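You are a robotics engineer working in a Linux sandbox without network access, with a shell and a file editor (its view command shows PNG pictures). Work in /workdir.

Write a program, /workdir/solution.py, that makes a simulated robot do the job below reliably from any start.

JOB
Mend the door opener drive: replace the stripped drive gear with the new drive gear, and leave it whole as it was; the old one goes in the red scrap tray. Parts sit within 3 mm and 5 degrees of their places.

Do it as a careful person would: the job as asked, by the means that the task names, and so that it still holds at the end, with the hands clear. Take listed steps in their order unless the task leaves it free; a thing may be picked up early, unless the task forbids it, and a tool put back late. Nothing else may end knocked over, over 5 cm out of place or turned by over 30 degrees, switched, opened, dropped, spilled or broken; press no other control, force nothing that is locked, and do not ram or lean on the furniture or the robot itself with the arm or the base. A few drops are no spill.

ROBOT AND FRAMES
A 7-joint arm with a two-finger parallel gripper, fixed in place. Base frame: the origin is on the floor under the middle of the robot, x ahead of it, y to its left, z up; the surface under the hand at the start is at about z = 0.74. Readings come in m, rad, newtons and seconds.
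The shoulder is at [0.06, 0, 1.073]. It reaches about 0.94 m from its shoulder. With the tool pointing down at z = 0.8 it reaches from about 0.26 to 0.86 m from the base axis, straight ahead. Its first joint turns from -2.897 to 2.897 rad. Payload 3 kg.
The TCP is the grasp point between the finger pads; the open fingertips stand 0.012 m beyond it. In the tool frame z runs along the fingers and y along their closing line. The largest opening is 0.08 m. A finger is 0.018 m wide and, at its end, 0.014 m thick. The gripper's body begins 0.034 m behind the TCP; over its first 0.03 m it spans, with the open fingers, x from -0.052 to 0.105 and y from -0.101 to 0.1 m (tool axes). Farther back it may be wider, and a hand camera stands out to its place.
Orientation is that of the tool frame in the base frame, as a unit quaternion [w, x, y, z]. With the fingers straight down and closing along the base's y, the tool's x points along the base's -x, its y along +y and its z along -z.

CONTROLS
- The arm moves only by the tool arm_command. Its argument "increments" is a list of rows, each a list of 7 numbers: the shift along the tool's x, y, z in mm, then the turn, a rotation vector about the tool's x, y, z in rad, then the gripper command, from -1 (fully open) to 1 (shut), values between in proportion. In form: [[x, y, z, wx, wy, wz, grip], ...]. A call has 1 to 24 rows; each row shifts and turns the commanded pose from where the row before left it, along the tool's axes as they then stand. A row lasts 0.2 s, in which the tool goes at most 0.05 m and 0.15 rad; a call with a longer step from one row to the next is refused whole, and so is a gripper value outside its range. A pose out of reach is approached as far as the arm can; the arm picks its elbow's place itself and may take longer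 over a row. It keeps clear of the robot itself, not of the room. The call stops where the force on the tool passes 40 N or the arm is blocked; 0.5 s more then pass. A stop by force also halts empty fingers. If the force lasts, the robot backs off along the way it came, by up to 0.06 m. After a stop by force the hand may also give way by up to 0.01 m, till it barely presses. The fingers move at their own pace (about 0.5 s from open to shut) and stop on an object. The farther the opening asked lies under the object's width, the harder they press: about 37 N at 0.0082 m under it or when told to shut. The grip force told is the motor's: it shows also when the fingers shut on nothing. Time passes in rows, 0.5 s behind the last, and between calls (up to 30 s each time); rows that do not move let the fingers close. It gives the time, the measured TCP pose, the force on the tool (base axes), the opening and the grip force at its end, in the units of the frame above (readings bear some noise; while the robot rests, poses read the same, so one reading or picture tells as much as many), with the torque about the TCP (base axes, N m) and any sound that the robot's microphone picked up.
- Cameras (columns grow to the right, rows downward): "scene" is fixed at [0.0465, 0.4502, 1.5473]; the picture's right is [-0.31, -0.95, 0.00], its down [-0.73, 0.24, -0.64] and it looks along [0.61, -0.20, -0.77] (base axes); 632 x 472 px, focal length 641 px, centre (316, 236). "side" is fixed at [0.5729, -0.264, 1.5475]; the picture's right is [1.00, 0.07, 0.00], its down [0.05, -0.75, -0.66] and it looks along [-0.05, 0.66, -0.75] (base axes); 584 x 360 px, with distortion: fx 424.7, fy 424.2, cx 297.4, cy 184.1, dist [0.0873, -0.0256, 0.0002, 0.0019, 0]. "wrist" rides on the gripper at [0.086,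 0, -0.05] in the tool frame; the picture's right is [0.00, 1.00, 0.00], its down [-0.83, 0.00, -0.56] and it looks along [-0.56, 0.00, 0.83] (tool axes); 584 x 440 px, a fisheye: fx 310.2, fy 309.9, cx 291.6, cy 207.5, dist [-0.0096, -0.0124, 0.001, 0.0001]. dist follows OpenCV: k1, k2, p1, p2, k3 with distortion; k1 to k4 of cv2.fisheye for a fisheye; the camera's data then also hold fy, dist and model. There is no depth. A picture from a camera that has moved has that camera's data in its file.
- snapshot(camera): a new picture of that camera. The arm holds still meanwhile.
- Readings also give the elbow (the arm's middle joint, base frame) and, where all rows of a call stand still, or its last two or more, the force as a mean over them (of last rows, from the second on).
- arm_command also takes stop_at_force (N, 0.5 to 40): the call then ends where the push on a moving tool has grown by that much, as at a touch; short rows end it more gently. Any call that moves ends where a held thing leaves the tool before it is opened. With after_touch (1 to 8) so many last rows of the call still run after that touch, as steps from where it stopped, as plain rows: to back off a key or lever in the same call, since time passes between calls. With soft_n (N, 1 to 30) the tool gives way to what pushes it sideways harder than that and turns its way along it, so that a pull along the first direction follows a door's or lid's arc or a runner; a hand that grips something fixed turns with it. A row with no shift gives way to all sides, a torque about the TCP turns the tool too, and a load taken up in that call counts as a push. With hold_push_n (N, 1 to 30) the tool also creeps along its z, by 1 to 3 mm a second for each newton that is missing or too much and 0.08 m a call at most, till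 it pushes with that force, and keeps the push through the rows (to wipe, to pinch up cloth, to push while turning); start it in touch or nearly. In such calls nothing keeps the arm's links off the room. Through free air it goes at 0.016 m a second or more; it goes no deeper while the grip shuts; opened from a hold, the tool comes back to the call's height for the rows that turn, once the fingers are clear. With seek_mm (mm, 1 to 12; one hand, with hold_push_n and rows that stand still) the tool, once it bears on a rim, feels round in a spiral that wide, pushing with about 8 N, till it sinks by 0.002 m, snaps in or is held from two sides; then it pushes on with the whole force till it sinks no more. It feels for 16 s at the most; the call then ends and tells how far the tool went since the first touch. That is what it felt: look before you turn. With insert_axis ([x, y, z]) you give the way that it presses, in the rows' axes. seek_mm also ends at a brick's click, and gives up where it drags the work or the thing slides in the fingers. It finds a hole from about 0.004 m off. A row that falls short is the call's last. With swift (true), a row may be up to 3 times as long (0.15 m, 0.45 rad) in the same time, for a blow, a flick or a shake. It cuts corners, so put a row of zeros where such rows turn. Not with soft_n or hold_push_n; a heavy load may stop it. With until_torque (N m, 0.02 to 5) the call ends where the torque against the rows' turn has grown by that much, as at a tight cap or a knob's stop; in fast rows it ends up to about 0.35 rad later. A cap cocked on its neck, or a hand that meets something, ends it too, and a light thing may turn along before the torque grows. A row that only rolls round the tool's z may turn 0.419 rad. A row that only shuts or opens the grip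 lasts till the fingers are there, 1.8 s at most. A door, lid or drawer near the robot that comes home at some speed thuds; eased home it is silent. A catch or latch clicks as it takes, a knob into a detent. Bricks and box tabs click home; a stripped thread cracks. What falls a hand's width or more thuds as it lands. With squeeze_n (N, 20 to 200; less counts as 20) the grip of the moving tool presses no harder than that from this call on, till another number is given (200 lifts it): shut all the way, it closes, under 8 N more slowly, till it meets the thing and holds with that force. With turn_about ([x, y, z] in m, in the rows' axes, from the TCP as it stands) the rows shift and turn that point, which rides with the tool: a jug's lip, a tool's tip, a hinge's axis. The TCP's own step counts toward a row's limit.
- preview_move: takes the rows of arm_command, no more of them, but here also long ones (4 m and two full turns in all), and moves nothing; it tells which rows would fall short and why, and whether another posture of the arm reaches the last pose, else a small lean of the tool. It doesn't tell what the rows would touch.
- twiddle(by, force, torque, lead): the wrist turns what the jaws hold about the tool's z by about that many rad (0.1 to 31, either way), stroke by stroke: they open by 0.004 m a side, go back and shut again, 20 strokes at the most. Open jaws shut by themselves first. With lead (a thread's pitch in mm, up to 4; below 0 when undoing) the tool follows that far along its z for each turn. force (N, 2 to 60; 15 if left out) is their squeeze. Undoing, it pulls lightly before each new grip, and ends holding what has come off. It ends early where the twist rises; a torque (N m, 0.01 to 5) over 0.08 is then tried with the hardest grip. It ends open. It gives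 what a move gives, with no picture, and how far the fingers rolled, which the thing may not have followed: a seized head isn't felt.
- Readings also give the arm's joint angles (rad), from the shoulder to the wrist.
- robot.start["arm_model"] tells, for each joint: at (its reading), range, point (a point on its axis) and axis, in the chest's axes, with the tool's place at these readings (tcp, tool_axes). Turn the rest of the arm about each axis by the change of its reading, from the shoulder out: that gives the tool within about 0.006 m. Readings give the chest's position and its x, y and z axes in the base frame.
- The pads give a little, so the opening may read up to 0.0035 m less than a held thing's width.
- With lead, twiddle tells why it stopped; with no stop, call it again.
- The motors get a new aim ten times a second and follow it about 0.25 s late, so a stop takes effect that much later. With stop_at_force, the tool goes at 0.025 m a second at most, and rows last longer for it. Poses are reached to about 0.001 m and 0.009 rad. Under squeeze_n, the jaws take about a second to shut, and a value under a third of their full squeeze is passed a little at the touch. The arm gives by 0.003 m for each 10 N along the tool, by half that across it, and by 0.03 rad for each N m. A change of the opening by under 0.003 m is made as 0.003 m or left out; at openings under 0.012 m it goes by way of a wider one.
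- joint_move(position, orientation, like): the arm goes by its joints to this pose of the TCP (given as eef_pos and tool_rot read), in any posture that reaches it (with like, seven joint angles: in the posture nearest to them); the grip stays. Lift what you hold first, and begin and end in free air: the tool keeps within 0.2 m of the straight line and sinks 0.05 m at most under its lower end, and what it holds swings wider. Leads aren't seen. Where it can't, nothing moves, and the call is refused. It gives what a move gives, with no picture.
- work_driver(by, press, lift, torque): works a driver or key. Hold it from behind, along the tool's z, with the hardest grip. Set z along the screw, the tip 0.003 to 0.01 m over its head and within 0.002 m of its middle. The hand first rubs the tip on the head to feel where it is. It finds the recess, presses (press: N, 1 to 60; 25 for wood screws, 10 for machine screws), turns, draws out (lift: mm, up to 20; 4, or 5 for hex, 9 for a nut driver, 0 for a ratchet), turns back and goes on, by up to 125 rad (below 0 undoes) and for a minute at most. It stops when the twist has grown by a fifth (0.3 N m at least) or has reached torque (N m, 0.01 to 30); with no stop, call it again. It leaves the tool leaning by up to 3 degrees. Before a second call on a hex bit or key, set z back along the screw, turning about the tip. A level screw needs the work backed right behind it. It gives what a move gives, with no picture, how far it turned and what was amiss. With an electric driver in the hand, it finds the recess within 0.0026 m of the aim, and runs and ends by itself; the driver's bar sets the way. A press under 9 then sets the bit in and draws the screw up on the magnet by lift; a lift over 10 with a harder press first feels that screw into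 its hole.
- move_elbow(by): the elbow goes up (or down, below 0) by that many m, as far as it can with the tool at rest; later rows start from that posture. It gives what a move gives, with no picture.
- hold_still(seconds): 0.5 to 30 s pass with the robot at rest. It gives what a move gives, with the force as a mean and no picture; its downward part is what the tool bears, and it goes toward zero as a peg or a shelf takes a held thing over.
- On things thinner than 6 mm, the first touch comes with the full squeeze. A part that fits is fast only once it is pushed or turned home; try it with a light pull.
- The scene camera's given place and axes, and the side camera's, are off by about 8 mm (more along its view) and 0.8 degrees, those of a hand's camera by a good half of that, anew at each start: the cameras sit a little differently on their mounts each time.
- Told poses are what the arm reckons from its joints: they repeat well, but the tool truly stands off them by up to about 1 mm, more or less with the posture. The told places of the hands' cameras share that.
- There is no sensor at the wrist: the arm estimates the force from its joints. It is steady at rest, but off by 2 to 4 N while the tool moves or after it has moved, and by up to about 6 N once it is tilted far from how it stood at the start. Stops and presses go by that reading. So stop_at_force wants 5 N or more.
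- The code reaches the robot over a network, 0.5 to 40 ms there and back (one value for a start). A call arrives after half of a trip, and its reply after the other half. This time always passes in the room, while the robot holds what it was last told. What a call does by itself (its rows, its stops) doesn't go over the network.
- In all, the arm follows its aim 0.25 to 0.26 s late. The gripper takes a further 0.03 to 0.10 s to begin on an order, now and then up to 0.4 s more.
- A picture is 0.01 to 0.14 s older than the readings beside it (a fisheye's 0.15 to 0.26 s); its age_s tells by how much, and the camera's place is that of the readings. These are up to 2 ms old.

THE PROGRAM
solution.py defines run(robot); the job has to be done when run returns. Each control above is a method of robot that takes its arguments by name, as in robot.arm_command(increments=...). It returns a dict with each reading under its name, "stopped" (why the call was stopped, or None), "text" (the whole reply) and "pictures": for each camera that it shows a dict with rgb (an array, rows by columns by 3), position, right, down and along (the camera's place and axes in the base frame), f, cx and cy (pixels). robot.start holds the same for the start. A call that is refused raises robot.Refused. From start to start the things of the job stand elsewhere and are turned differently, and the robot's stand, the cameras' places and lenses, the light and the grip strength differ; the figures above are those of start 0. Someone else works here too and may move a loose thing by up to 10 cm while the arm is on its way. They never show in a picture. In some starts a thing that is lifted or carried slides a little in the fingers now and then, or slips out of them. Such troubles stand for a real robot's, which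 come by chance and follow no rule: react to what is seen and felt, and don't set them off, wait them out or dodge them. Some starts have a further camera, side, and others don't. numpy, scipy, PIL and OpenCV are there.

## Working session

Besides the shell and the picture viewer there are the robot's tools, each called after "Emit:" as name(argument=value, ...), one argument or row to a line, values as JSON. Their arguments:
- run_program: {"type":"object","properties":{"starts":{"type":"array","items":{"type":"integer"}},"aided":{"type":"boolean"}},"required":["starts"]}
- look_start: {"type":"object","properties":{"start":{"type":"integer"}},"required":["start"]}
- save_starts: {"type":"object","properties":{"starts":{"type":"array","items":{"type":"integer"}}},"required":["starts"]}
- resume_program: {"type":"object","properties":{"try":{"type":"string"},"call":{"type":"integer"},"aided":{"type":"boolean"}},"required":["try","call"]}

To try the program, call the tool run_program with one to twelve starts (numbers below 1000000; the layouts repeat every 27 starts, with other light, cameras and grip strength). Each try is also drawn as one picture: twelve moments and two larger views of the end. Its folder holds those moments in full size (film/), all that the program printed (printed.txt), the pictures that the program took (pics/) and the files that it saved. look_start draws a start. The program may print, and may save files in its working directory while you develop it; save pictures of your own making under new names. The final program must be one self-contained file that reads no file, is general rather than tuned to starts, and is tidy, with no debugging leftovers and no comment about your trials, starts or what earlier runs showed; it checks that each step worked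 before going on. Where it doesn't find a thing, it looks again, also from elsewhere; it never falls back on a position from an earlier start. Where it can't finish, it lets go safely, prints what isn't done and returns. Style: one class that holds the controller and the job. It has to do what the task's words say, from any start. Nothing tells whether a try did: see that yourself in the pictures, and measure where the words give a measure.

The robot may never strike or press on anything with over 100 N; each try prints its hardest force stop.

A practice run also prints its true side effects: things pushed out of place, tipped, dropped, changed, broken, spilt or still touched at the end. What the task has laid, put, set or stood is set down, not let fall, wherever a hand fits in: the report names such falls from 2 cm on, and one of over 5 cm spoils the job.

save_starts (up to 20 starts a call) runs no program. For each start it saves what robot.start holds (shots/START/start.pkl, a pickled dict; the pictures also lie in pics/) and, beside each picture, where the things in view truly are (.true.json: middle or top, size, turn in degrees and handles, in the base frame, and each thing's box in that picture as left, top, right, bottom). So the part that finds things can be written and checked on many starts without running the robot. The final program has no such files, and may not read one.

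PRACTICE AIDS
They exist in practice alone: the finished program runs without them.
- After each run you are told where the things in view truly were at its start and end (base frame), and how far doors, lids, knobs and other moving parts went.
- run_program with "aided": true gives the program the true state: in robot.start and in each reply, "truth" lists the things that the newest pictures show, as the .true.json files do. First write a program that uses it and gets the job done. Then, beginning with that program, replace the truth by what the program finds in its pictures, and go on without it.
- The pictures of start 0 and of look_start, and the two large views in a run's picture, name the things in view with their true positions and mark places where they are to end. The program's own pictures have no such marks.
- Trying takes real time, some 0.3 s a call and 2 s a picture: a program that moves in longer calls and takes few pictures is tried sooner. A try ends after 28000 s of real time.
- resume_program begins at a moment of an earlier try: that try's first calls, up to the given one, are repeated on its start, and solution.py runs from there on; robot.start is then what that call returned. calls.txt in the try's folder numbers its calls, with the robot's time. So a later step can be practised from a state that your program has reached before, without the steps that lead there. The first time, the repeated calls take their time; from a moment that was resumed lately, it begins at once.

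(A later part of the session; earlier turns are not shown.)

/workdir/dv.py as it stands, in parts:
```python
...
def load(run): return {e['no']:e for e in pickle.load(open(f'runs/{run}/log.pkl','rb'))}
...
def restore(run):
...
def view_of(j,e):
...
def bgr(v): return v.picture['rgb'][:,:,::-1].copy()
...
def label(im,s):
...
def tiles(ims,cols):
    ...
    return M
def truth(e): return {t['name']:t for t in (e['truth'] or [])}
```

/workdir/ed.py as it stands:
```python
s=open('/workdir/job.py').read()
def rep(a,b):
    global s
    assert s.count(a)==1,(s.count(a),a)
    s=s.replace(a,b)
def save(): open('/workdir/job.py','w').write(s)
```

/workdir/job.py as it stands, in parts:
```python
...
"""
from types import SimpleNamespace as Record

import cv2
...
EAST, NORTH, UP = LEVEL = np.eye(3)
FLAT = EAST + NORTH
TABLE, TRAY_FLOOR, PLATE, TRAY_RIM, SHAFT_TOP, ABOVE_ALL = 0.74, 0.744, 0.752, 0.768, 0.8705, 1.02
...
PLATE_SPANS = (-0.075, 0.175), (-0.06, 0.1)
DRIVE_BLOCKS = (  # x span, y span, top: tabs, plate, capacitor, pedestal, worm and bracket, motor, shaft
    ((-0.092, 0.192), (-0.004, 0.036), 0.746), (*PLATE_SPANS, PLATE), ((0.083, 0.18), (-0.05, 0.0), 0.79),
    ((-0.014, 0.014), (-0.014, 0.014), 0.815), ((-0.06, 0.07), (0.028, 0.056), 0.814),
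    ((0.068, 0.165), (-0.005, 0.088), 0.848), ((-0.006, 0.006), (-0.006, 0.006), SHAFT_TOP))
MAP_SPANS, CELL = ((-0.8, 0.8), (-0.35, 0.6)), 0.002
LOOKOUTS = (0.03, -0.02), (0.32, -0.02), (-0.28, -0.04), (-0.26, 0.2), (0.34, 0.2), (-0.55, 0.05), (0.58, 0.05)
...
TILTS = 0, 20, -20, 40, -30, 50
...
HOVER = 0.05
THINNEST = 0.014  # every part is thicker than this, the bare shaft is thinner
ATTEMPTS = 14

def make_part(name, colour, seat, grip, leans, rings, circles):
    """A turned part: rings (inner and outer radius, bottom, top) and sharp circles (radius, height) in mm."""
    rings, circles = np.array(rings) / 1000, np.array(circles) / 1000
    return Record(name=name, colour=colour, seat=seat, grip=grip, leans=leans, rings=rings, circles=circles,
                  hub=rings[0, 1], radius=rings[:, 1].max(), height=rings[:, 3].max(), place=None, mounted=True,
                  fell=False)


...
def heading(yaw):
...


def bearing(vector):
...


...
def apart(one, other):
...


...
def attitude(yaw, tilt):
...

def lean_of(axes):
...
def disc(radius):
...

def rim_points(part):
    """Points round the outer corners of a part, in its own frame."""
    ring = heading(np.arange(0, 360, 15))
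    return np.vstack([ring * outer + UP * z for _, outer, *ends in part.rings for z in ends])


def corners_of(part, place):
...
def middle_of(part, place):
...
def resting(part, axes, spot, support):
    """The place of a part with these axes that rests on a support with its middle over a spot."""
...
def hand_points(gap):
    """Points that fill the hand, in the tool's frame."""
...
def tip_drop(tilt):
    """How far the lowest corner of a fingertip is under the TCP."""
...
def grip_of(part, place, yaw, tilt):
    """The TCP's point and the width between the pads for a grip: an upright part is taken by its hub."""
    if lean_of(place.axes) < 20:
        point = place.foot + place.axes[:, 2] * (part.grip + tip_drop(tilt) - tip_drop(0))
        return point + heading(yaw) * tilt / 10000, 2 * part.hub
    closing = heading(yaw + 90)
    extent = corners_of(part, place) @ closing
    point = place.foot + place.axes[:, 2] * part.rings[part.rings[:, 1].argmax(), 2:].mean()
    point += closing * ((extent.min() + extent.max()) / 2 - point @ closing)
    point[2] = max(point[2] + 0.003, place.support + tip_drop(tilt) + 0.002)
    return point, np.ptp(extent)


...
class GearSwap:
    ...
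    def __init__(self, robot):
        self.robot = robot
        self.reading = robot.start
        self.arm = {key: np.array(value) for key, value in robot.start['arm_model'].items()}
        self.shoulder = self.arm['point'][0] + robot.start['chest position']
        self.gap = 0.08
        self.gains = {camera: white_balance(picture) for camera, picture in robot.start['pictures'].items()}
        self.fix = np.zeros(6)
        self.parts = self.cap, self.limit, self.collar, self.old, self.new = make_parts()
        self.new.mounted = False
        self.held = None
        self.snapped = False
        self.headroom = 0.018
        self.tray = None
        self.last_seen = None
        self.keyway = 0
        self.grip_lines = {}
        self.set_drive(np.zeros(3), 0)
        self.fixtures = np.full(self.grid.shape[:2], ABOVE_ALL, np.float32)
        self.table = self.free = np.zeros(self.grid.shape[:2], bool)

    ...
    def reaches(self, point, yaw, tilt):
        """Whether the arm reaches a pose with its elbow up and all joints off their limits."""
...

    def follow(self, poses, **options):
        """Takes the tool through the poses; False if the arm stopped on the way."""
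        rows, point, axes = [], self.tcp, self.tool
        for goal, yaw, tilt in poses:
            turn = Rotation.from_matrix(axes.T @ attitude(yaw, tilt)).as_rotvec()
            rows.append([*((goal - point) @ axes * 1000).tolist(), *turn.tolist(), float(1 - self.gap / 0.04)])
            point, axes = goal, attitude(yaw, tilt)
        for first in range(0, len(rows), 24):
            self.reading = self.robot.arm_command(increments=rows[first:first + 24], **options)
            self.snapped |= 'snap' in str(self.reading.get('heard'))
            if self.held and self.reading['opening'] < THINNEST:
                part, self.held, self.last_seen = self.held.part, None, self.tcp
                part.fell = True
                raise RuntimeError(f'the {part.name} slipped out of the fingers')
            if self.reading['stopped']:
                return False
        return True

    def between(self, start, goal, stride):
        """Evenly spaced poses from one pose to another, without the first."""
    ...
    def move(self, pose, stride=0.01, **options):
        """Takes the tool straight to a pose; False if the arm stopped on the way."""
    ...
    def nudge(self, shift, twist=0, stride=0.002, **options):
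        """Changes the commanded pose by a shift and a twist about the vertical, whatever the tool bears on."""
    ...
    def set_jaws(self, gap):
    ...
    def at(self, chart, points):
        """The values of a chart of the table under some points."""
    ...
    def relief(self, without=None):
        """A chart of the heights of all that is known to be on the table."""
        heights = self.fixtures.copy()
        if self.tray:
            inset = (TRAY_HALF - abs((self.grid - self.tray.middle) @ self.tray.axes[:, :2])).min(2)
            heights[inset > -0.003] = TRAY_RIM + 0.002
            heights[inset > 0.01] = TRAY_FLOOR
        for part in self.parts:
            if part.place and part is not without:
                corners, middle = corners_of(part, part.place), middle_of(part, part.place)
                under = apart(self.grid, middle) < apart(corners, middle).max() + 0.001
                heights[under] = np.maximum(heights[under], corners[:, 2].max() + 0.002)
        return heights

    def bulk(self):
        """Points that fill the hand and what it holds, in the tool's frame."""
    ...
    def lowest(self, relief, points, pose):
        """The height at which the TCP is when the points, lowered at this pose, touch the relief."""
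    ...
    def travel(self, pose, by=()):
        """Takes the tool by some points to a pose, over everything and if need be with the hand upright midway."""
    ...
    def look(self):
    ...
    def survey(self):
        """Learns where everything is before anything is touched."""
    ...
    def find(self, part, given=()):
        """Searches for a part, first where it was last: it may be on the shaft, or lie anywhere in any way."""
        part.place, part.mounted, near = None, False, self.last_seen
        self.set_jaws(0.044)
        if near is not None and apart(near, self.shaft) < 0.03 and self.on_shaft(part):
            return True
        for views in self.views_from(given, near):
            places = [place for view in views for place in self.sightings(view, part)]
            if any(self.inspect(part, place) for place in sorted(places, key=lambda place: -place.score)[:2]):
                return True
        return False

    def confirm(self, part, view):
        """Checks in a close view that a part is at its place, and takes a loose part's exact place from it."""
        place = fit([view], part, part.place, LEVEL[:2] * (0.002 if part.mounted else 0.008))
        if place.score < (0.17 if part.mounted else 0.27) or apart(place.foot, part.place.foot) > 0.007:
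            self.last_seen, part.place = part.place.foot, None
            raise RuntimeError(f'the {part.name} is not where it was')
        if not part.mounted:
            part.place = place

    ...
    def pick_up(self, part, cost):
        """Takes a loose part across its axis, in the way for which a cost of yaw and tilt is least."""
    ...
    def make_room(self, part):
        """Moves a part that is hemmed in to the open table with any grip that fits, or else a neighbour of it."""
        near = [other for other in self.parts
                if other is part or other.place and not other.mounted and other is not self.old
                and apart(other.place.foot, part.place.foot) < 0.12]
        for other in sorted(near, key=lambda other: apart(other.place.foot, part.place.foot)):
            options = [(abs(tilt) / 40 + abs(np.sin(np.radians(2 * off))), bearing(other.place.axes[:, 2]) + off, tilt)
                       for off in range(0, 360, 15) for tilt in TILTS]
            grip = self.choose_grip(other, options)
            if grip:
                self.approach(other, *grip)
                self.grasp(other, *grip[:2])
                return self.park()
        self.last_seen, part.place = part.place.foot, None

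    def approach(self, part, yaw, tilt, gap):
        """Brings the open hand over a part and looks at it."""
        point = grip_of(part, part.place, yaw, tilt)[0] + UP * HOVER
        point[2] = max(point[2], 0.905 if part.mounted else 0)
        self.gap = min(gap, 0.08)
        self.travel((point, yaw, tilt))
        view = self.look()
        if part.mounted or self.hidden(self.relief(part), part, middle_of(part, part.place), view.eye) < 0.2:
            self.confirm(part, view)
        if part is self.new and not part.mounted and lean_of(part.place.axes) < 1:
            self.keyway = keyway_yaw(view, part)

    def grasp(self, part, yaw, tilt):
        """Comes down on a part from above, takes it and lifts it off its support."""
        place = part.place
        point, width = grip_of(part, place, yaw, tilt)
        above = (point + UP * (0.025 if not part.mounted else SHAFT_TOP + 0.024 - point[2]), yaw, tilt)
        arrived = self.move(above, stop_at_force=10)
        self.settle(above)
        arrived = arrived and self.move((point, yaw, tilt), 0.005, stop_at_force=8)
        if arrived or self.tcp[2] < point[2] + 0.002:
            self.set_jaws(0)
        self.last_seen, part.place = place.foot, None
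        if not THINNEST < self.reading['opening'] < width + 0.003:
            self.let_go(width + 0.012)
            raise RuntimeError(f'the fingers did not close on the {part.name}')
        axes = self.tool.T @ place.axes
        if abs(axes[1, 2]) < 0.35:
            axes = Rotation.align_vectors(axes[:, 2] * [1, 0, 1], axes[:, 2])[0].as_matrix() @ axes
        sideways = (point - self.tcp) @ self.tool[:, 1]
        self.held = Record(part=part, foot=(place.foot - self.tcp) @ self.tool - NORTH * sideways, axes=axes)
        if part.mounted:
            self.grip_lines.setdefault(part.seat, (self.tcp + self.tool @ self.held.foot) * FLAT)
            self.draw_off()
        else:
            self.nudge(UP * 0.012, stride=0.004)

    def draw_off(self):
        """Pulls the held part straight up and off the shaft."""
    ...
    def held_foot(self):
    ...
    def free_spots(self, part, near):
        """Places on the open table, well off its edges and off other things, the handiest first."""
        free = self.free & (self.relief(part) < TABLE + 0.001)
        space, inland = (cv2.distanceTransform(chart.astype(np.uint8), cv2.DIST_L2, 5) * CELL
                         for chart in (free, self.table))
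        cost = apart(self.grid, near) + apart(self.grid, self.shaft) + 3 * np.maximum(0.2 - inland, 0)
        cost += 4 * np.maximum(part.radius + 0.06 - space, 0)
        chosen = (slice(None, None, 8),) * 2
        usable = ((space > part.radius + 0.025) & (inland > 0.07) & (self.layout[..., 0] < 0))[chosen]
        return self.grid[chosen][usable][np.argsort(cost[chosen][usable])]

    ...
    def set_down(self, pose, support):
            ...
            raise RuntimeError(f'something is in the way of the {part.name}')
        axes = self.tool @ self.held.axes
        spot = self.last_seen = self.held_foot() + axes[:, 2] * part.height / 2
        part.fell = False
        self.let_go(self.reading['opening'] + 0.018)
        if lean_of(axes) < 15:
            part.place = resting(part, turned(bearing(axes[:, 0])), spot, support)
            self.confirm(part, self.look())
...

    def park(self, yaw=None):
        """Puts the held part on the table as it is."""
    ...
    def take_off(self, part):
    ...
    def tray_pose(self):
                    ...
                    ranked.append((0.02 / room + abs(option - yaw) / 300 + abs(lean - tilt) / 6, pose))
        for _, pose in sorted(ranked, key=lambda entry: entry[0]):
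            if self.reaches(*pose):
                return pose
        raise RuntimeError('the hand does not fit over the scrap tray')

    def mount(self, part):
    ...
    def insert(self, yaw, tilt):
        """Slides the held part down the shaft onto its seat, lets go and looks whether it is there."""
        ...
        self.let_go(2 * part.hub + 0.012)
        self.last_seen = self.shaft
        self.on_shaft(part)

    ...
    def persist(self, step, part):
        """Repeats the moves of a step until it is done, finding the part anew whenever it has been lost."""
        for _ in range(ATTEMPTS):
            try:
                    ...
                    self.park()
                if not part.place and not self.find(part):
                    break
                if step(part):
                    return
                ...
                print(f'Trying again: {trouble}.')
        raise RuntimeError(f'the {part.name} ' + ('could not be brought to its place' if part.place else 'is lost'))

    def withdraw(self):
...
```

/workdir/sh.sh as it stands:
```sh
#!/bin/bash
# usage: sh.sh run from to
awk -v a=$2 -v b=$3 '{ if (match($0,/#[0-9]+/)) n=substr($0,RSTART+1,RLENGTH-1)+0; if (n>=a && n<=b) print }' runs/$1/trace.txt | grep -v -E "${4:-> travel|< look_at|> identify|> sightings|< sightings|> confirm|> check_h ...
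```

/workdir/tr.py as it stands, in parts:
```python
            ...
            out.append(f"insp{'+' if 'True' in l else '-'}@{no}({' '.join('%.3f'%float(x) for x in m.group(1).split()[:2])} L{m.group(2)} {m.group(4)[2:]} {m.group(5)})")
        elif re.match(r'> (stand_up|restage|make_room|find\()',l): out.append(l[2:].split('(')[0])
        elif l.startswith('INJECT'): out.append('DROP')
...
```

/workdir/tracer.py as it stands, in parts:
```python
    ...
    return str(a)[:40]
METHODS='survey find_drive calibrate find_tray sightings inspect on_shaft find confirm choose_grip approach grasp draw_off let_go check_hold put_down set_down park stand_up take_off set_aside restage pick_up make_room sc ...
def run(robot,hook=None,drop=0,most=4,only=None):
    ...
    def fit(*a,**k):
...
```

View /workdir/v/a.png

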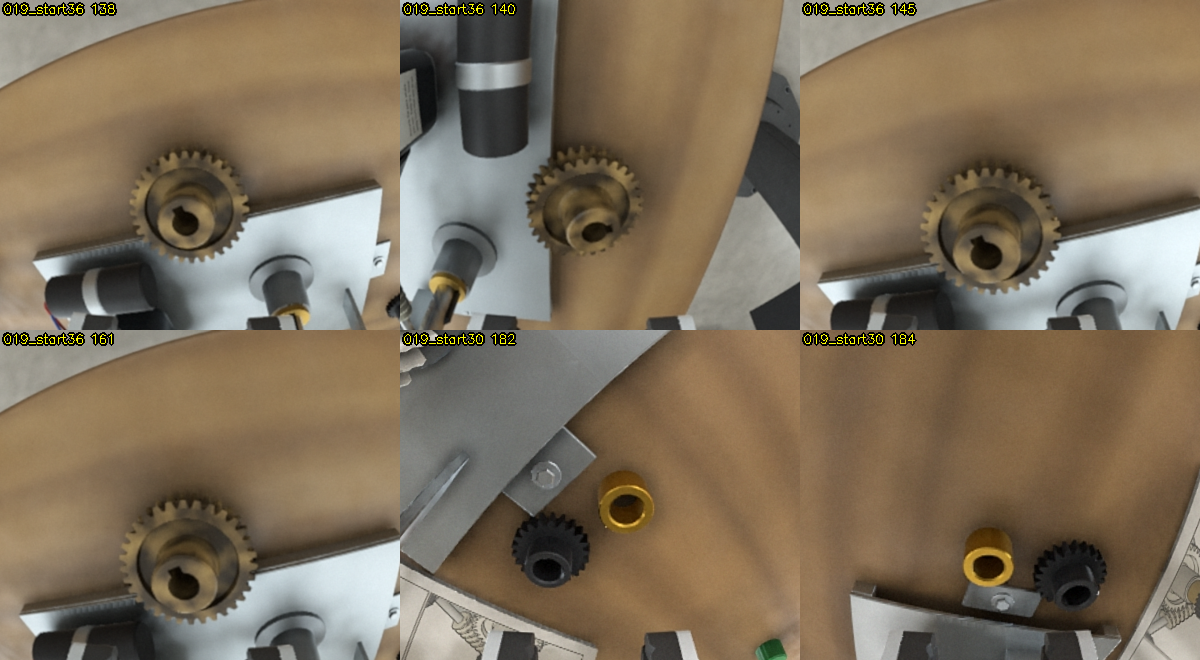

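```bash
cd /workdir && grep -n "last_seen" job.py && cat > e1.py <<'E'
from ed import *
rep('''DRIVE_BLOCKS = (  # x span, y span, top: tabs, plate, capacitor, pedestal, worm and bracket, motor, shaft
    ((-0.092, 0.192), (-0.004, 0.036), 0.746), (*PLATE_SPANS, PLATE), ((0.083, 0.18), (-0.05, 0.0), 0.79),
    ((-0.014, 0.014), (-0.014, 0.014), 0.815), ((-0.06, 0.07), (0.028, 0.056), 0.814),
    ((0.068, 0.165), (-0.005, 0.088), 0.848), ((-0.006, 0.006), (-0.006, 0.006), SHAFT_TOP))
''','''DRIVE_BLOCKS = (  # x span, y span, top: tabs, plate, capacitor, pedestal, bracket, worm, its shaft, motor, shaft
    ((-0.092, 0.192), (-0.004, 0.036), 0.746), (*PLATE_SPANS, PLATE), ((0.083, 0.18), (-0.05, 0.0), 0.79),
    ((-0.014, 0.014), (-0.014, 0.014), 0.815), ((-0.057, -0.051), (0.027, 0.055), 0.812),
    ((-0.025, 0.025), (0.029, 0.053), 0.811), ((-0.055, 0.07), (0.035, 0.045), 0.804),
    ((0.068, 0.165), (-0.005, 0.088), 0.848), ((-0.006, 0.006), (-0.006, 0.006), SHAFT_TOP))
''')
rep('''place=None, mounted=True,
                  fell=False)''','''place=None, seen=None,
                  mounted=True, fell=False)''')
rep('''        point = place.foot + place.axes[:, 2] * (part.grip + tip_drop(tilt) - tip_drop(0))
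''','''        rise = tip_drop(tilt) - tip_drop(0) + min(part.radius * np.radians(lean_of(place.axes)), 0.005)
        point = place.foot + place.axes[:, 2] * (part.grip + rise)
''')
rep('''def rim_points(part):''','''def depth_in(chart):
    """How far each cell of a chart lies inside its true cells."""
    return cv2.distanceTransform(chart.astype(np.uint8), cv2.DIST_L2, 5) * CELL


def rim_points(part):''')
rep('''        self.last_seen = None
''','')
rep('''                part, self.held, self.last_seen = self.held.part, None, self.tcp
                part.fell = True
''','''                part, self.held = self.held.part, None
                part.seen, part.fell = self.tcp, True
''')
rep('''                corners, middle = corners_of(part, part.place), middle_of(part, part.place)
                under = apart(self.grid, middle) < apart(corners, middle).max() + 0.001
                heights[under] = np.maximum(heights[under], corners[:, 2].max() + 0.002)
''','''                for corners in np.split(corners_of(part, part.place), len(part.rings)):
                    under = apart(self.grid, corners.mean(0)) < apart(corners, corners.mean(0)).max() + 0.001
                    heights[under] = np.maximum(heights[under], corners[:, 2].max() + 0.002)
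''')
rep('''None, False, self.last_seen
''','''None, False, part.seen
''')
rep('''            self.last_seen, part.place = part.place.foot, None
            raise RuntimeError(f'the {part.name} is not where it was')
''','''            part.seen, part.place = part.place.foot, None
            raise RuntimeError(f'the {part.name} is not where it was')
''')
rep('''                return self.park()
        self.last_seen, part.place = part.place.foot, None
''','''                return self.park()
        self.drag(part)

    def drag(self, part):
        """Draws a part that no grip reaches towards the open, with the shut fingertips on its top."""
        place, reliefs, points = part.place, self.reliefs(part), hand_points(0)
        top = middle_of(part, place) * FLAT + UP * corners_of(part, place)[:, 2].max()
        space = depth_in(self.table & (reliefs[0.002] < place.support + 0.004))
        paths = heading(np.arange(0, 360, 15))[:, None] * np.linspace(0, 0.03, 5)[:, None]
        path, ranked = paths[self.at(space, top + paths).sum(1).argmax()], []
        for yaw, tilt, ahead in product(self.drive_yaw + np.arange(0, 360, 15), TILTS, (0, 1)):
            offsets = points @ attitude(yaw, tilt).T
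            point = top + path[ahead] - offsets[offsets[:, 2] < offsets[:, 2].min() + 0.001].mean(0)
            room = min(self.room(reliefs, points, (point + step, yaw, tilt)) for step in path)
            if room:
                ranked.append((0.004 / room + abs(tilt) / 40 + ahead, (point, yaw, tilt)))
        point, yaw, tilt = self.in_reach(ranked, f'the fingers do not get at the {part.name}')
        self.gap = 0
        self.travel((point + UP * 0.02, yaw, tilt))
        part.seen, part.place = top + path[-1], None
        self.move((point - UP * 0.004, yaw, tilt), 0.003, stop_at_force=6)
        self.nudge(-UP * 0.0015)
        self.nudge(path[-1] - UP * 0.0015, stop_at_force=15)
        self.nudge(UP * HOVER, stride=0.01)
''')
rep('''from types import SimpleNamespace as Record
''','''from itertools import product
from types import SimpleNamespace as Record
''')
rep('''        for _, pose in sorted(ranked, key=lambda entry: entry[0]):
            if self.reaches(*pose):
                return pose
        raise RuntimeError('the hand does not fit over the scrap tray')
''','''        return self.in_reach(ranked, 'the hand does not fit over the scrap tray')
''')
rep('''    def follow(self, poses, **options):''','''    def in_reach(self, ranked, complaint):
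        """Of (cost, pose) pairs, the cheapest pose that the arm reaches."""
        for _, pose in sorted(ranked, key=lambda entry: entry[0]):
            if self.reaches(*pose):
                return pose
        raise RuntimeError(complaint)

    def follow(self, poses, **options):''')
rep('''        self.last_seen, part.place = place.foot, None
''','''        part.seen, part.place = place.foot, None
''')
rep('''        self.held = Record(part=part, foot=(place.foot - self.tcp) @ self.tool - NORTH * sideways, axes=axes)
''','''        self.held = Record(part=part, foot=(place.foot - self.tcp) @ self.tool - NORTH * sideways, axes=axes,
                           upright=lean_of(place.axes) < 1)
''')
rep('''        space, inland = (cv2.distanceTransform(chart.astype(np.uint8), cv2.DIST_L2, 5) * CELL
                         for chart in (free, self.table))
''','''        space, inland = depth_in(free), depth_in(self.table)
''')
rep('''        axes = self.tool @ self.held.axes
        spot = self.last_seen = self.held_foot() + axes[:, 2] * part.height / 2
''','''        axes, upright = self.tool @ self.held.axes, self.held.upright
        spot = part.seen = self.held_foot() + axes[:, 2] * part.height / 2
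''')
rep('''        if lean_of(axes) < 15:
''','''        if upright and lean_of(axes) < 15:
''')
rep('''            self.draw_off()
            raise RuntimeError(f'the {part.name} does not go down the shaft')
''','''            self.held.upright = False
            self.draw_off()
            raise RuntimeError(f'the {part.name} does not go down the shaft')
''')
rep('''        self.last_seen = self.shaft
''','''        part.seen = self.shaft
''')
rep('''        """Repeats the moves of a step until it is done, finding the part anew whenever it has been lost."""
''','''        """Repeats the moves of a step until it is done, first finding anew whatever part has been lost."""
''')
rep('''                if not part.place and not self.find(part):
                    break
''','''                if not all(each.place or self.find(each) for each in self.parts):
                    break
''')
rep('''        raise RuntimeError(f'the {part.name} ' + ('could not be brought to its place' if part.place else 'is lost'))
''','''        lost = [each for each in self.parts if not each.place]
        raise RuntimeError(f'the {lost[0].name} is lost' if lost else f'the {part.name} cannot be brought to its place')
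''')
rep("ATTEMPTS = 14","ATTEMPTS = 20")
save()
E
python e1.py; grep -n "last_seen" job.py; sed -i "s/pick_up make_room/pick_up make_room drag/" tracer.py; sed -i "s/(stand_up|restage|make_room|find/(stand_up|restage|make_room|drag|find/" tr.py
cat > hooks.py <<'E'
import numpy as np, job
from job import UP
def plant(j,part,u,n,yaw=90):
    """Practice only: lets a part go over a spot of the drive, as low as the hand gets."""
    if part.mounted: j.take_off(part)
    else: j.pick_up(part,lambda y,t:abs(t)/20)
    spot=j.shaft+j.drive@[u,n,0]; tilt=j.pose[2]; rel=job.cv2.dilate(j.relief(),job.disc(2)); pts=j.bulk()
    z,y=min((j.lowest(rel,pts,(spot,j.drive_yaw+y,tilt)),y) for y in range(30,200,15))
    j.travel((spot+UP*(z+.04),j.drive_yaw+y,tilt)); j.move((spot+UP*(z+.004),j.drive_yaw+y,tilt),.005,stop_at_force=6)
    part.seen=j.tcp; j.held=None; j.set_jaws(j.reading['opening']+.006); j.nudge(UP*.04,stride=.01)
    job.print(f'Trying planted {part.name} {u} {n}')
def tight(plan):
    def hook(j):
        j.survey()
        for k,spots in plan:
            part=j.parts[k]
            for s in spots:
                plant(j,part,*s)
                try: j.persist(j.set_aside,part)
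                except RuntimeError as e: job.print('FAILED '+str(e)); return
    return hook
E
cat > solution.py <<'E'
import sys
sys.path.insert(0, '/workdir')
import tracer, hooks, numpy as np
PLANS=[[(0,[(-.056,.014),(-.045,.012)]),(1,[(.05,.012)]),(2,[(.045,.02)])],
       [(0,[(.05,.02),(-.03,.07)]),(1,[(-.05,.008)]),(2,[(.03,.075),(-.045,.015)])]]
def run(robot): tracer.run(robot,hooks.tight(PLANS[int(robot.start['pictures']['wrist']['rgb'][...,0].mean()>robot.start['pictures']['wrist']['rgb'][...,2].mean())]))
E
```

```text
408:        self.last_seen = None
473:                part, self.held, self.last_seen = self.held.part, None, self.tcp
786:        part.place, part.mounted, near = None, False, self.last_seen
800:            self.last_seen, part.place = part.place.foot, None
855:        self.last_seen, part.place = part.place.foot, None
879:        self.last_seen, part.place = place.foot, None
965:        spot = self.last_seen = self.held_foot() + axes[:, 2] * part.height / 2
1134:        self.last_seen = self.shaft
```

Emit:
run_program(
  starts=[32,60],
  aided=true,
)

```text
start 32: the program ran to its end; ended at 123 s after 58 calls; force stops 0; side effects: none; picture: runs/023_start32/film.png
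truly, at the start (base frame, m): new drive gear middle [0.304, 0.499, 0.756], turned -146.0 degrees; shaft collar middle [0.46, 0.361, 0.831], turned -45.0 degrees; limit gear middle [0.46, 0.361, 0.849], turned -45.0 degrees; retainer cap middle [0.46, 0.361, 0.869], turned -45.0 degrees; stripped drive gear middle [0.46, 0.361, 0.806], turned -135.0 degrees; red scrap tray top [0.617, 0.104, 0.744], turned -73.0 degrees
truly, at the end (base frame, m): new drive gear middle [0.304, 0.499, 0.756], turned -146.0 degrees; shaft collar middle [0.46, 0.361, 0.831], turned -45.0 degrees; limit gear middle [0.46, 0.361, 0.849], turned -45.0 degrees; retainer cap middle [0.441, 0.406, 0.76], turned 64.0 degrees; stripped drive gear middle [0.46, 0.361, 0.806], turned -135.0 degrees; red scrap tray top [0.617, 0.104, 0.744], turned -73.0 degrees; leaflet middle [0.604, 0.557, 0.873], turned -36.0 degrees; scrap tray middle [0.617, 0.104, 0.754], turned -73.0 degrees
FAILED the retainer cap cannot be brought to its place

start 60: the program ran to its end; ended at 92 s after 45 calls; force stops 0; side effects: none; picture: runs/023_start60/film.png
truly, at the start (base frame, m): new drive gear middle [0.467, 0.543, 0.756], turned 115.0 degrees; shaft collar middle [0.601, 0.431, 0.831], turned -45.0 degrees; limit gear middle [0.601, 0.431, 0.849], turned -45.0 degrees; retainer cap middle [0.601, 0.431, 0.869], turned -45.0 degrees; stripped drive gear middle [0.601, 0.431, 0.806], turned -135.0 degrees; red scrap tray top [0.802, 0.212, 0.744], turned -40.0 degrees
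truly, at the end (base frame, m): new drive gear middle [0.467, 0.543, 0.756], turned 115.0 degrees; shaft collar middle [0.601, 0.431, 0.831], turned -45.0 degrees; limit gear middle [0.601, 0.431, 0.849], turned -45.0 degrees; retainer cap middle [0.645, 0.428, 0.764], turned 16.0 degrees; stripped drive gear middle [0.601, 0.431, 0.806], turned -135.0 degrees; red scrap tray top [0.802, 0.212, 0.744], turned -40.0 degrees; leaflet middle [0.737, 0.672, 0.873], turned -61.0 degrees; scrap tray middle [0.802, 0.212, 0.754], turned -40.0 degrees
FAILED the retainer cap cannot be brought to its place
```

```bash
cd /workdir && python tr.py '020*' | cut -c1-1500
```

```text
(no output)
```

```bash
cd /workdir && ls runs | tail -14; python tr.py '023*' | cut -c1-700; cat > o22.py <<'E'
from dv import *
ims=[]
for run in sys.argv[1:]:
    L=load(run); j=restore(run); j.held=None; part=j.cap
    print(run,(middle_of(part,part.place)-j.shaft)@j.drive,lean_of(part.place.axes),bearing(part.place.axes[:,2])-j.drive_yaw)
    for n in sorted(L)[-2:]:
        v=view_of(j,L[n]); ims.append(label(bgr(v)[:330,100:500],f'{run} {n}'))
cv2.imwrite('v/a.png',tiles(ims,2))
E
python o22.py 023_start32 023_start60
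```

```text
018_start100
018_start101
018_start102
018_start103
019_start27
019_start28
019_start30
019_start31
019_start32
019_start33
019_start34
019_start36
023_start32
023_start60
023_start32  0.65) [39: Trying planted cap -0.056 0.014] 
  set_aside:retainer@39 find insp+@46(0.430 0.408 L0 752 0.97) restage make_room drag [51: hand did not fit round the cap.] find insp+@58(0.442 0.406 L0 752 0.98) restage make_room drag [58: fingers do not get at the cap.] restage make_room drag [58: fingers do not get at the cap.] restage make_room drag [58: fingers do not get at the cap.] restage make_room drag [58: fingers do not get at the cap.] restage make_room drag [58: fingers do not get at the cap.] restage make_room drag [58: fingers do not get at the cap.] restage make_room drag [58: fingers do not get at the cap.] restage make_room drag [58: fingers do not get at the cap.] restage make_room drag [58: fingers do not get at the cap
023_start60  0.69) [38: Trying planted cap 0.05 0.02] 
  set_aside:retainer@38 find insp+@45(0.648 0.419 L90 752 0.55) stand_up make_room drag [45: fingers do not get at the cap.] stand_up make_room drag [45: fingers do not get at the cap.] stand_up make_room drag [45: fingers do not get at the cap.] stand_up make_room drag [45: fingers do not get at the cap.] stand_up make_room drag [45: fingers do not get at the cap.] stand_up make_room drag [45: fingers do not get at the cap.] stand_up make_room drag [45: fingers do not get at the cap.] stand_up make_room drag [45: fingers do not get at the cap.] stand_up make_room drag [45: fingers do not get at the cap.] stand_up make_room drag [45: fingers do not get at the cap.] stand_up make_room drag [4
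023_start32 [-0.0451  0.02    0.7605] 0.0 -315.2
023_start60 [0.0346 0.0287 0.7635] 90.0 -206.0
```

View /workdir/v/a.png

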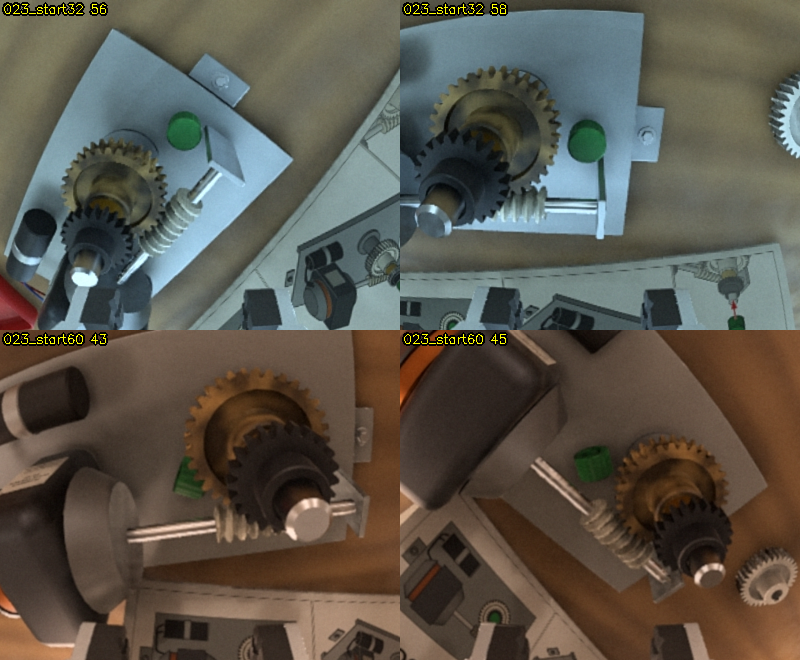

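```bash
cd /workdir && W=190 ./sh.sh 023_start32 46 52 '< look_at|> confirm|identify|sightings|loosen|tray_in|look_at|snap|choose' | head -20; python - <<'E'
from dv import *
j=restore('023_start32'); L=load('023_start32')
for n in (46,54): print((np.array(truth(L[n])['retainer cap']['centre'])-j.shaft)@j.drive)
import re
for l in open('runs/023_start32/trace.txt'):
    m=re.search(r'#(4[7-9]|5[01]) .*-> \[(.*?)\]',l)
    if m: print((np.array(eval(m.group(2)))-j.shaft)@j.drive)
E
```

```text
< inspect = True [2.1s]
< find = True [2.6s]
> set_aside(retainer cap)
> restage(retainer cap)
> pick_up(retainer cap, <lambda>)
> make_room(retainer cap)
> drag(retainer cap)
> travel(([0.4201 0.4086 0.8036], 495.2, 50))
#47 t=101 15r  -> [0.4201, 0.4089, 0.803] F[1.8, 0.1, -1.3] o0.0  
#48 t=103 9r {6} -> [0.4204, 0.4101, 0.7838] F[2.0, -1.2, -2.4] o0.0 STOP 9
#49 t=104 2r  -> [0.4204, 0.4104, 0.7837] F[1.7, -1.3, -0.4] o0.0  
#50 t=108 17r {15} -> [0.3917, 0.4028, 0.7812] F[2.5, -1.1, -1.8] o0.0  
#51 t=110 7r  -> [0.3911, 0.4028, 0.8312] F[2.3, -0.8, -4.7] o0.0  
! pick_up: RuntimeError('the hand did not fit round the retainer cap')
! restage: RuntimeError('the hand did not fit round the retainer cap')
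! set_aside: RuntimeError('the hand did not fit round the retainer cap')
PRINT Trying again: the hand did not fit round the retainer cap.
> find(retainer cap)
#52 t=111 1r  -> [0.3912, 0.4028, 0.8312] F[2.3, -1.1, -4.7] o0.0437  
> travel(([0.4038 0.404  0.9984], 49.62, 20))
[-0.0547  0.0126  0.76  ]
[-0.0455  0.019   0.76  ]
[-0.0624  0.0063  0.803 ]
[-0.063   0.0074  0.7838]
[-0.0632  0.0076  0.7837]
[-0.0782 -0.018   0.7812]
[-0.0787 -0.0185  0.8312]
```

```bash
cd /workdir && cat >> hooks.py <<'E'
def dragtest(j):
    j.survey(); part=j.cap
    plant(j,part,-.052,-.035)
    for tilt,press,way in ((0,.0015,(0,-.01,0)),(20,.0015,(0,.01,0)),(50,.0015,(0,-.01,0)),(50,.003,(0,.01,0)),(50,.0015,(-.008,0,0)),(0,.003,(0,-.01,0))):
        part.seen=j.shaft+j.drive@[-.055,-.035,0]; j.find(part); before=(part.place.foot-j.shaft)@j.drive
        top=part.place.foot+UP*part.height; yaw=j.drive_yaw+180; off=job.hand_points(0)@job.attitude(yaw,tilt).T
        point=top-off[off[:,2]<off[:,2].min()+.001].mean(0); j.gap=0
        j.travel((point+UP*.02,yaw,tilt)); j.move((point-UP*.004,yaw,tilt),.003,stop_at_force=6); a=j.tcp
        j.nudge(j.drive@way-UP*press,stride=.002) if 0 else j.follow([(a-UP*press,yaw,tilt)]*2+j.between((a-UP*press,yaw,tilt),(a-UP*press+j.drive@way,yaw,tilt),.002))
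        F=j.force; b=j.tcp; j.nudge(UP*.05,stride=.01); j.set_jaws(.04); v=j.look()
        p=job.fit([v],part,part.place,job.LEVEL[:2]*.015)
        job.print(f'{tilt} {press} {np.round((b-a)@j.drive*1000,1)} {np.round((p.foot-part.place.foot)@j.drive*1000,1)} F{F[2]}')
E
cat > solution.py <<'E'
import sys
sys.path.insert(0, '/workdir')
import tracer, hooks
def run(robot): tracer.run(robot,hooks.dragtest)
E
```

```text
(no output)
```

Emit:
run_program(
  starts=[68],
  aided=true,
)

```text
start 68: the program ran to its end; ended at 228 s after 116 calls; force stops 0; side effects: none; picture: runs/024_start68/film.png
truly, at the start (base frame, m): new drive gear middle [0.424, 0.465, 0.756], turned -154.0 degrees; shaft collar middle [0.566, 0.396, 0.831], turned -45.0 degrees; limit gear middle [0.566, 0.396, 0.849], turned -45.0 degrees; retainer cap middle [0.566, 0.396, 0.869], turned -45.0 degrees; stripped drive gear middle [0.566, 0.396, 0.806], turned -135.0 degrees; red scrap tray top [0.801, 0.242, 0.744], turned -42.0 degrees
truly, at the end (base frame, m): new drive gear middle [0.424, 0.465, 0.756], turned -154.0 degrees; shaft collar middle [0.566, 0.396, 0.831], turned -45.0 degrees; limit gear middle [0.566, 0.396, 0.849], turned -45.0 degrees; retainer cap middle [0.498, 0.4, 0.76], turned 45.0 degrees; stripped drive gear middle [0.566, 0.396, 0.806], turned -135.0 degrees; red scrap tray top [0.801, 0.242, 0.744], turned -42.0 degrees; leaflet middle [0.765, 0.608, 0.873], turned -31.0 degrees; scrap tray middle [0.801, 0.242, 0.754], turned -42.0 degrees
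0 0.0015 [-0.2 -9.5 -0.1] [-0.7 -9.4  0. ] F2.7
20 0.0015 [ 0.1 10.   0. ] [0.1 7.6 0. ] F5.1
50 0.0015 [ -0.8 -10.    0. ] [-0.4 -0.5  0. ] F3.3
50 0.003 [-0.1 10.3  0.1] [-0.1 -0.7  0. ] F4.4
50 0.0015 [-8.1  0.   0. ] [-0.2 -1.   0. ] F4.2
0 0.003 [ 0.6 -7.6 -0.2] [ 0.8 -9.2  0. ] F3.7
```

```bash
cd /workdir && cat > o23.py <<'E'
from dv import *
j=restore('024_start68'); j.held=None; part=j.cap; part.place=None
for full in (True,False):
    if not full:
        for p in j.parts[:4]: p.place=None
    R={.002:j.reliefs(part)[.002]}; rel=j.relief(); H=hand_points(.031); H0=hand_points(0)
    rel=R[.002]
    poses=[(y,t) for y in j.drive_yaw+np.arange(0,360,15) for t in TILTS]; A={p:attitude(*p) for p in poses}
    Hs={p:H@A[p].T for p in poses}; H0s={p:H0@A[p].T for p in poses}
    ok=lambda pts,point:(j.at(rel,point+pts)-pts[:,2]).max()<=point[2]+.0005
    print('stack' if full else 'bare')
    for n in np.arange(.09,-.061,-.008):
        row=''
        for u in np.arange(-.074,.1,.006):
            spot=j.shaft+j.drive@[u,n,0]; pl=resting(part,LEVEL,spot,PLATE)
            if np.hypot(u,n)<.024 or (u>.058 and n>-.012) or (u>.072 and n>-.058) or (-.068<u<-.04 and .017<n<.065): row+='#'; continue
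            if any(ok(Hs[p],grip_of(part,pl,*p)[0]) for p in poses): row+='.'; continue
            if any(ok(Hs[p],grip_of(part,pl,*p)[0]+heading(p[0])*o+UP*.003) for p in poses for o in (-.007,0,.007)): row+='o'; continue
            if any(ok(H0s[p],pl.foot+UP*.017+heading(a)*r-H0s[p][H0s[p][:,2]<H0s[p][:,2].min()+.001].mean(0)) for p in poses if abs(p[1])<=20 for a,r in [(0,0)]+[(a,.006) for a in range(0,360,90)]): row+='d'; continue
            row+='X'
        print('%6.3f'%n,row)
E
time python o23.py
```

```text
stack
 0.090 .......dddddddoodddXXX#######
 0.082 .......dddodddoddXXXXX#######
 0.074 .......dddddddoddXXXXX#######
 0.066 ......oXXoXXXXXXXXXXXX#######
 0.058 .#####XXXXXXXXXXXXXXXX#######
 0.050 .#####XXXXXXXXXXXXXXXX#######
 0.042 .#####XXXXXXXXXXXXXXXX#######
 0.034 .#####XXXXXXXXXXXXXXXX#######
 0.026 .#####XXXXXXXXXXXXXXXX#######
 0.018 .#####XXXX#####XXXXXXX#######
 0.010 ...oXXXXX#######XXXXXX#######
 0.002 ....odXXX########XXXXX#######
-0.006 ......oXX########XXXXX#######
-0.014 ......ooXX######XXXXXXXXX####
-0.022 .......oXXX###XXXXXXXXXXX####
-0.030 ........ooXXXXXXXXXXXXXXX####
-0.038 ..........ooooooooooodXXX####
-0.046 .....................oood####
-0.054 .......................oo####
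bare
 0.090 .......ooodddooodddXXX#######
 0.082 .......oododddoddXXXXX#######
 0.074 .......oodddddoddXXXXX#######
 0.066 ......odXoXXXXXXXXXXXX#######
 0.058 .#####XXXXXXXXXXXXXXXX#######
 0.050 .#####XXXXXXXXXXXXXXXX#######
 0.042 .#####XXXXXXXXXXXXXXXX#######
 0.034 .#####XXXXXXXXXXXXXXXX#######
 0.026 .#####XXXXXXXXXXXXXXXX#######
 0.018 .#####XXXX#####XXXXXXX#######
 0.010 .....oXXX#######XXXXXX#######
 0.002 .....oooX########XXXXX#######
-0.006 ........o########XXXXX#######
-0.014 .........o######XXXXXXXXX####
-0.022 ...........###ooooodddXXX####
-0.030 ...................oooXXX####
-0.038 .....................odXX####
-0.046 ......................ood####
-0.054 .........................####
real	0m35.118s
user	0m35.170s
sys	0m0.098s
```

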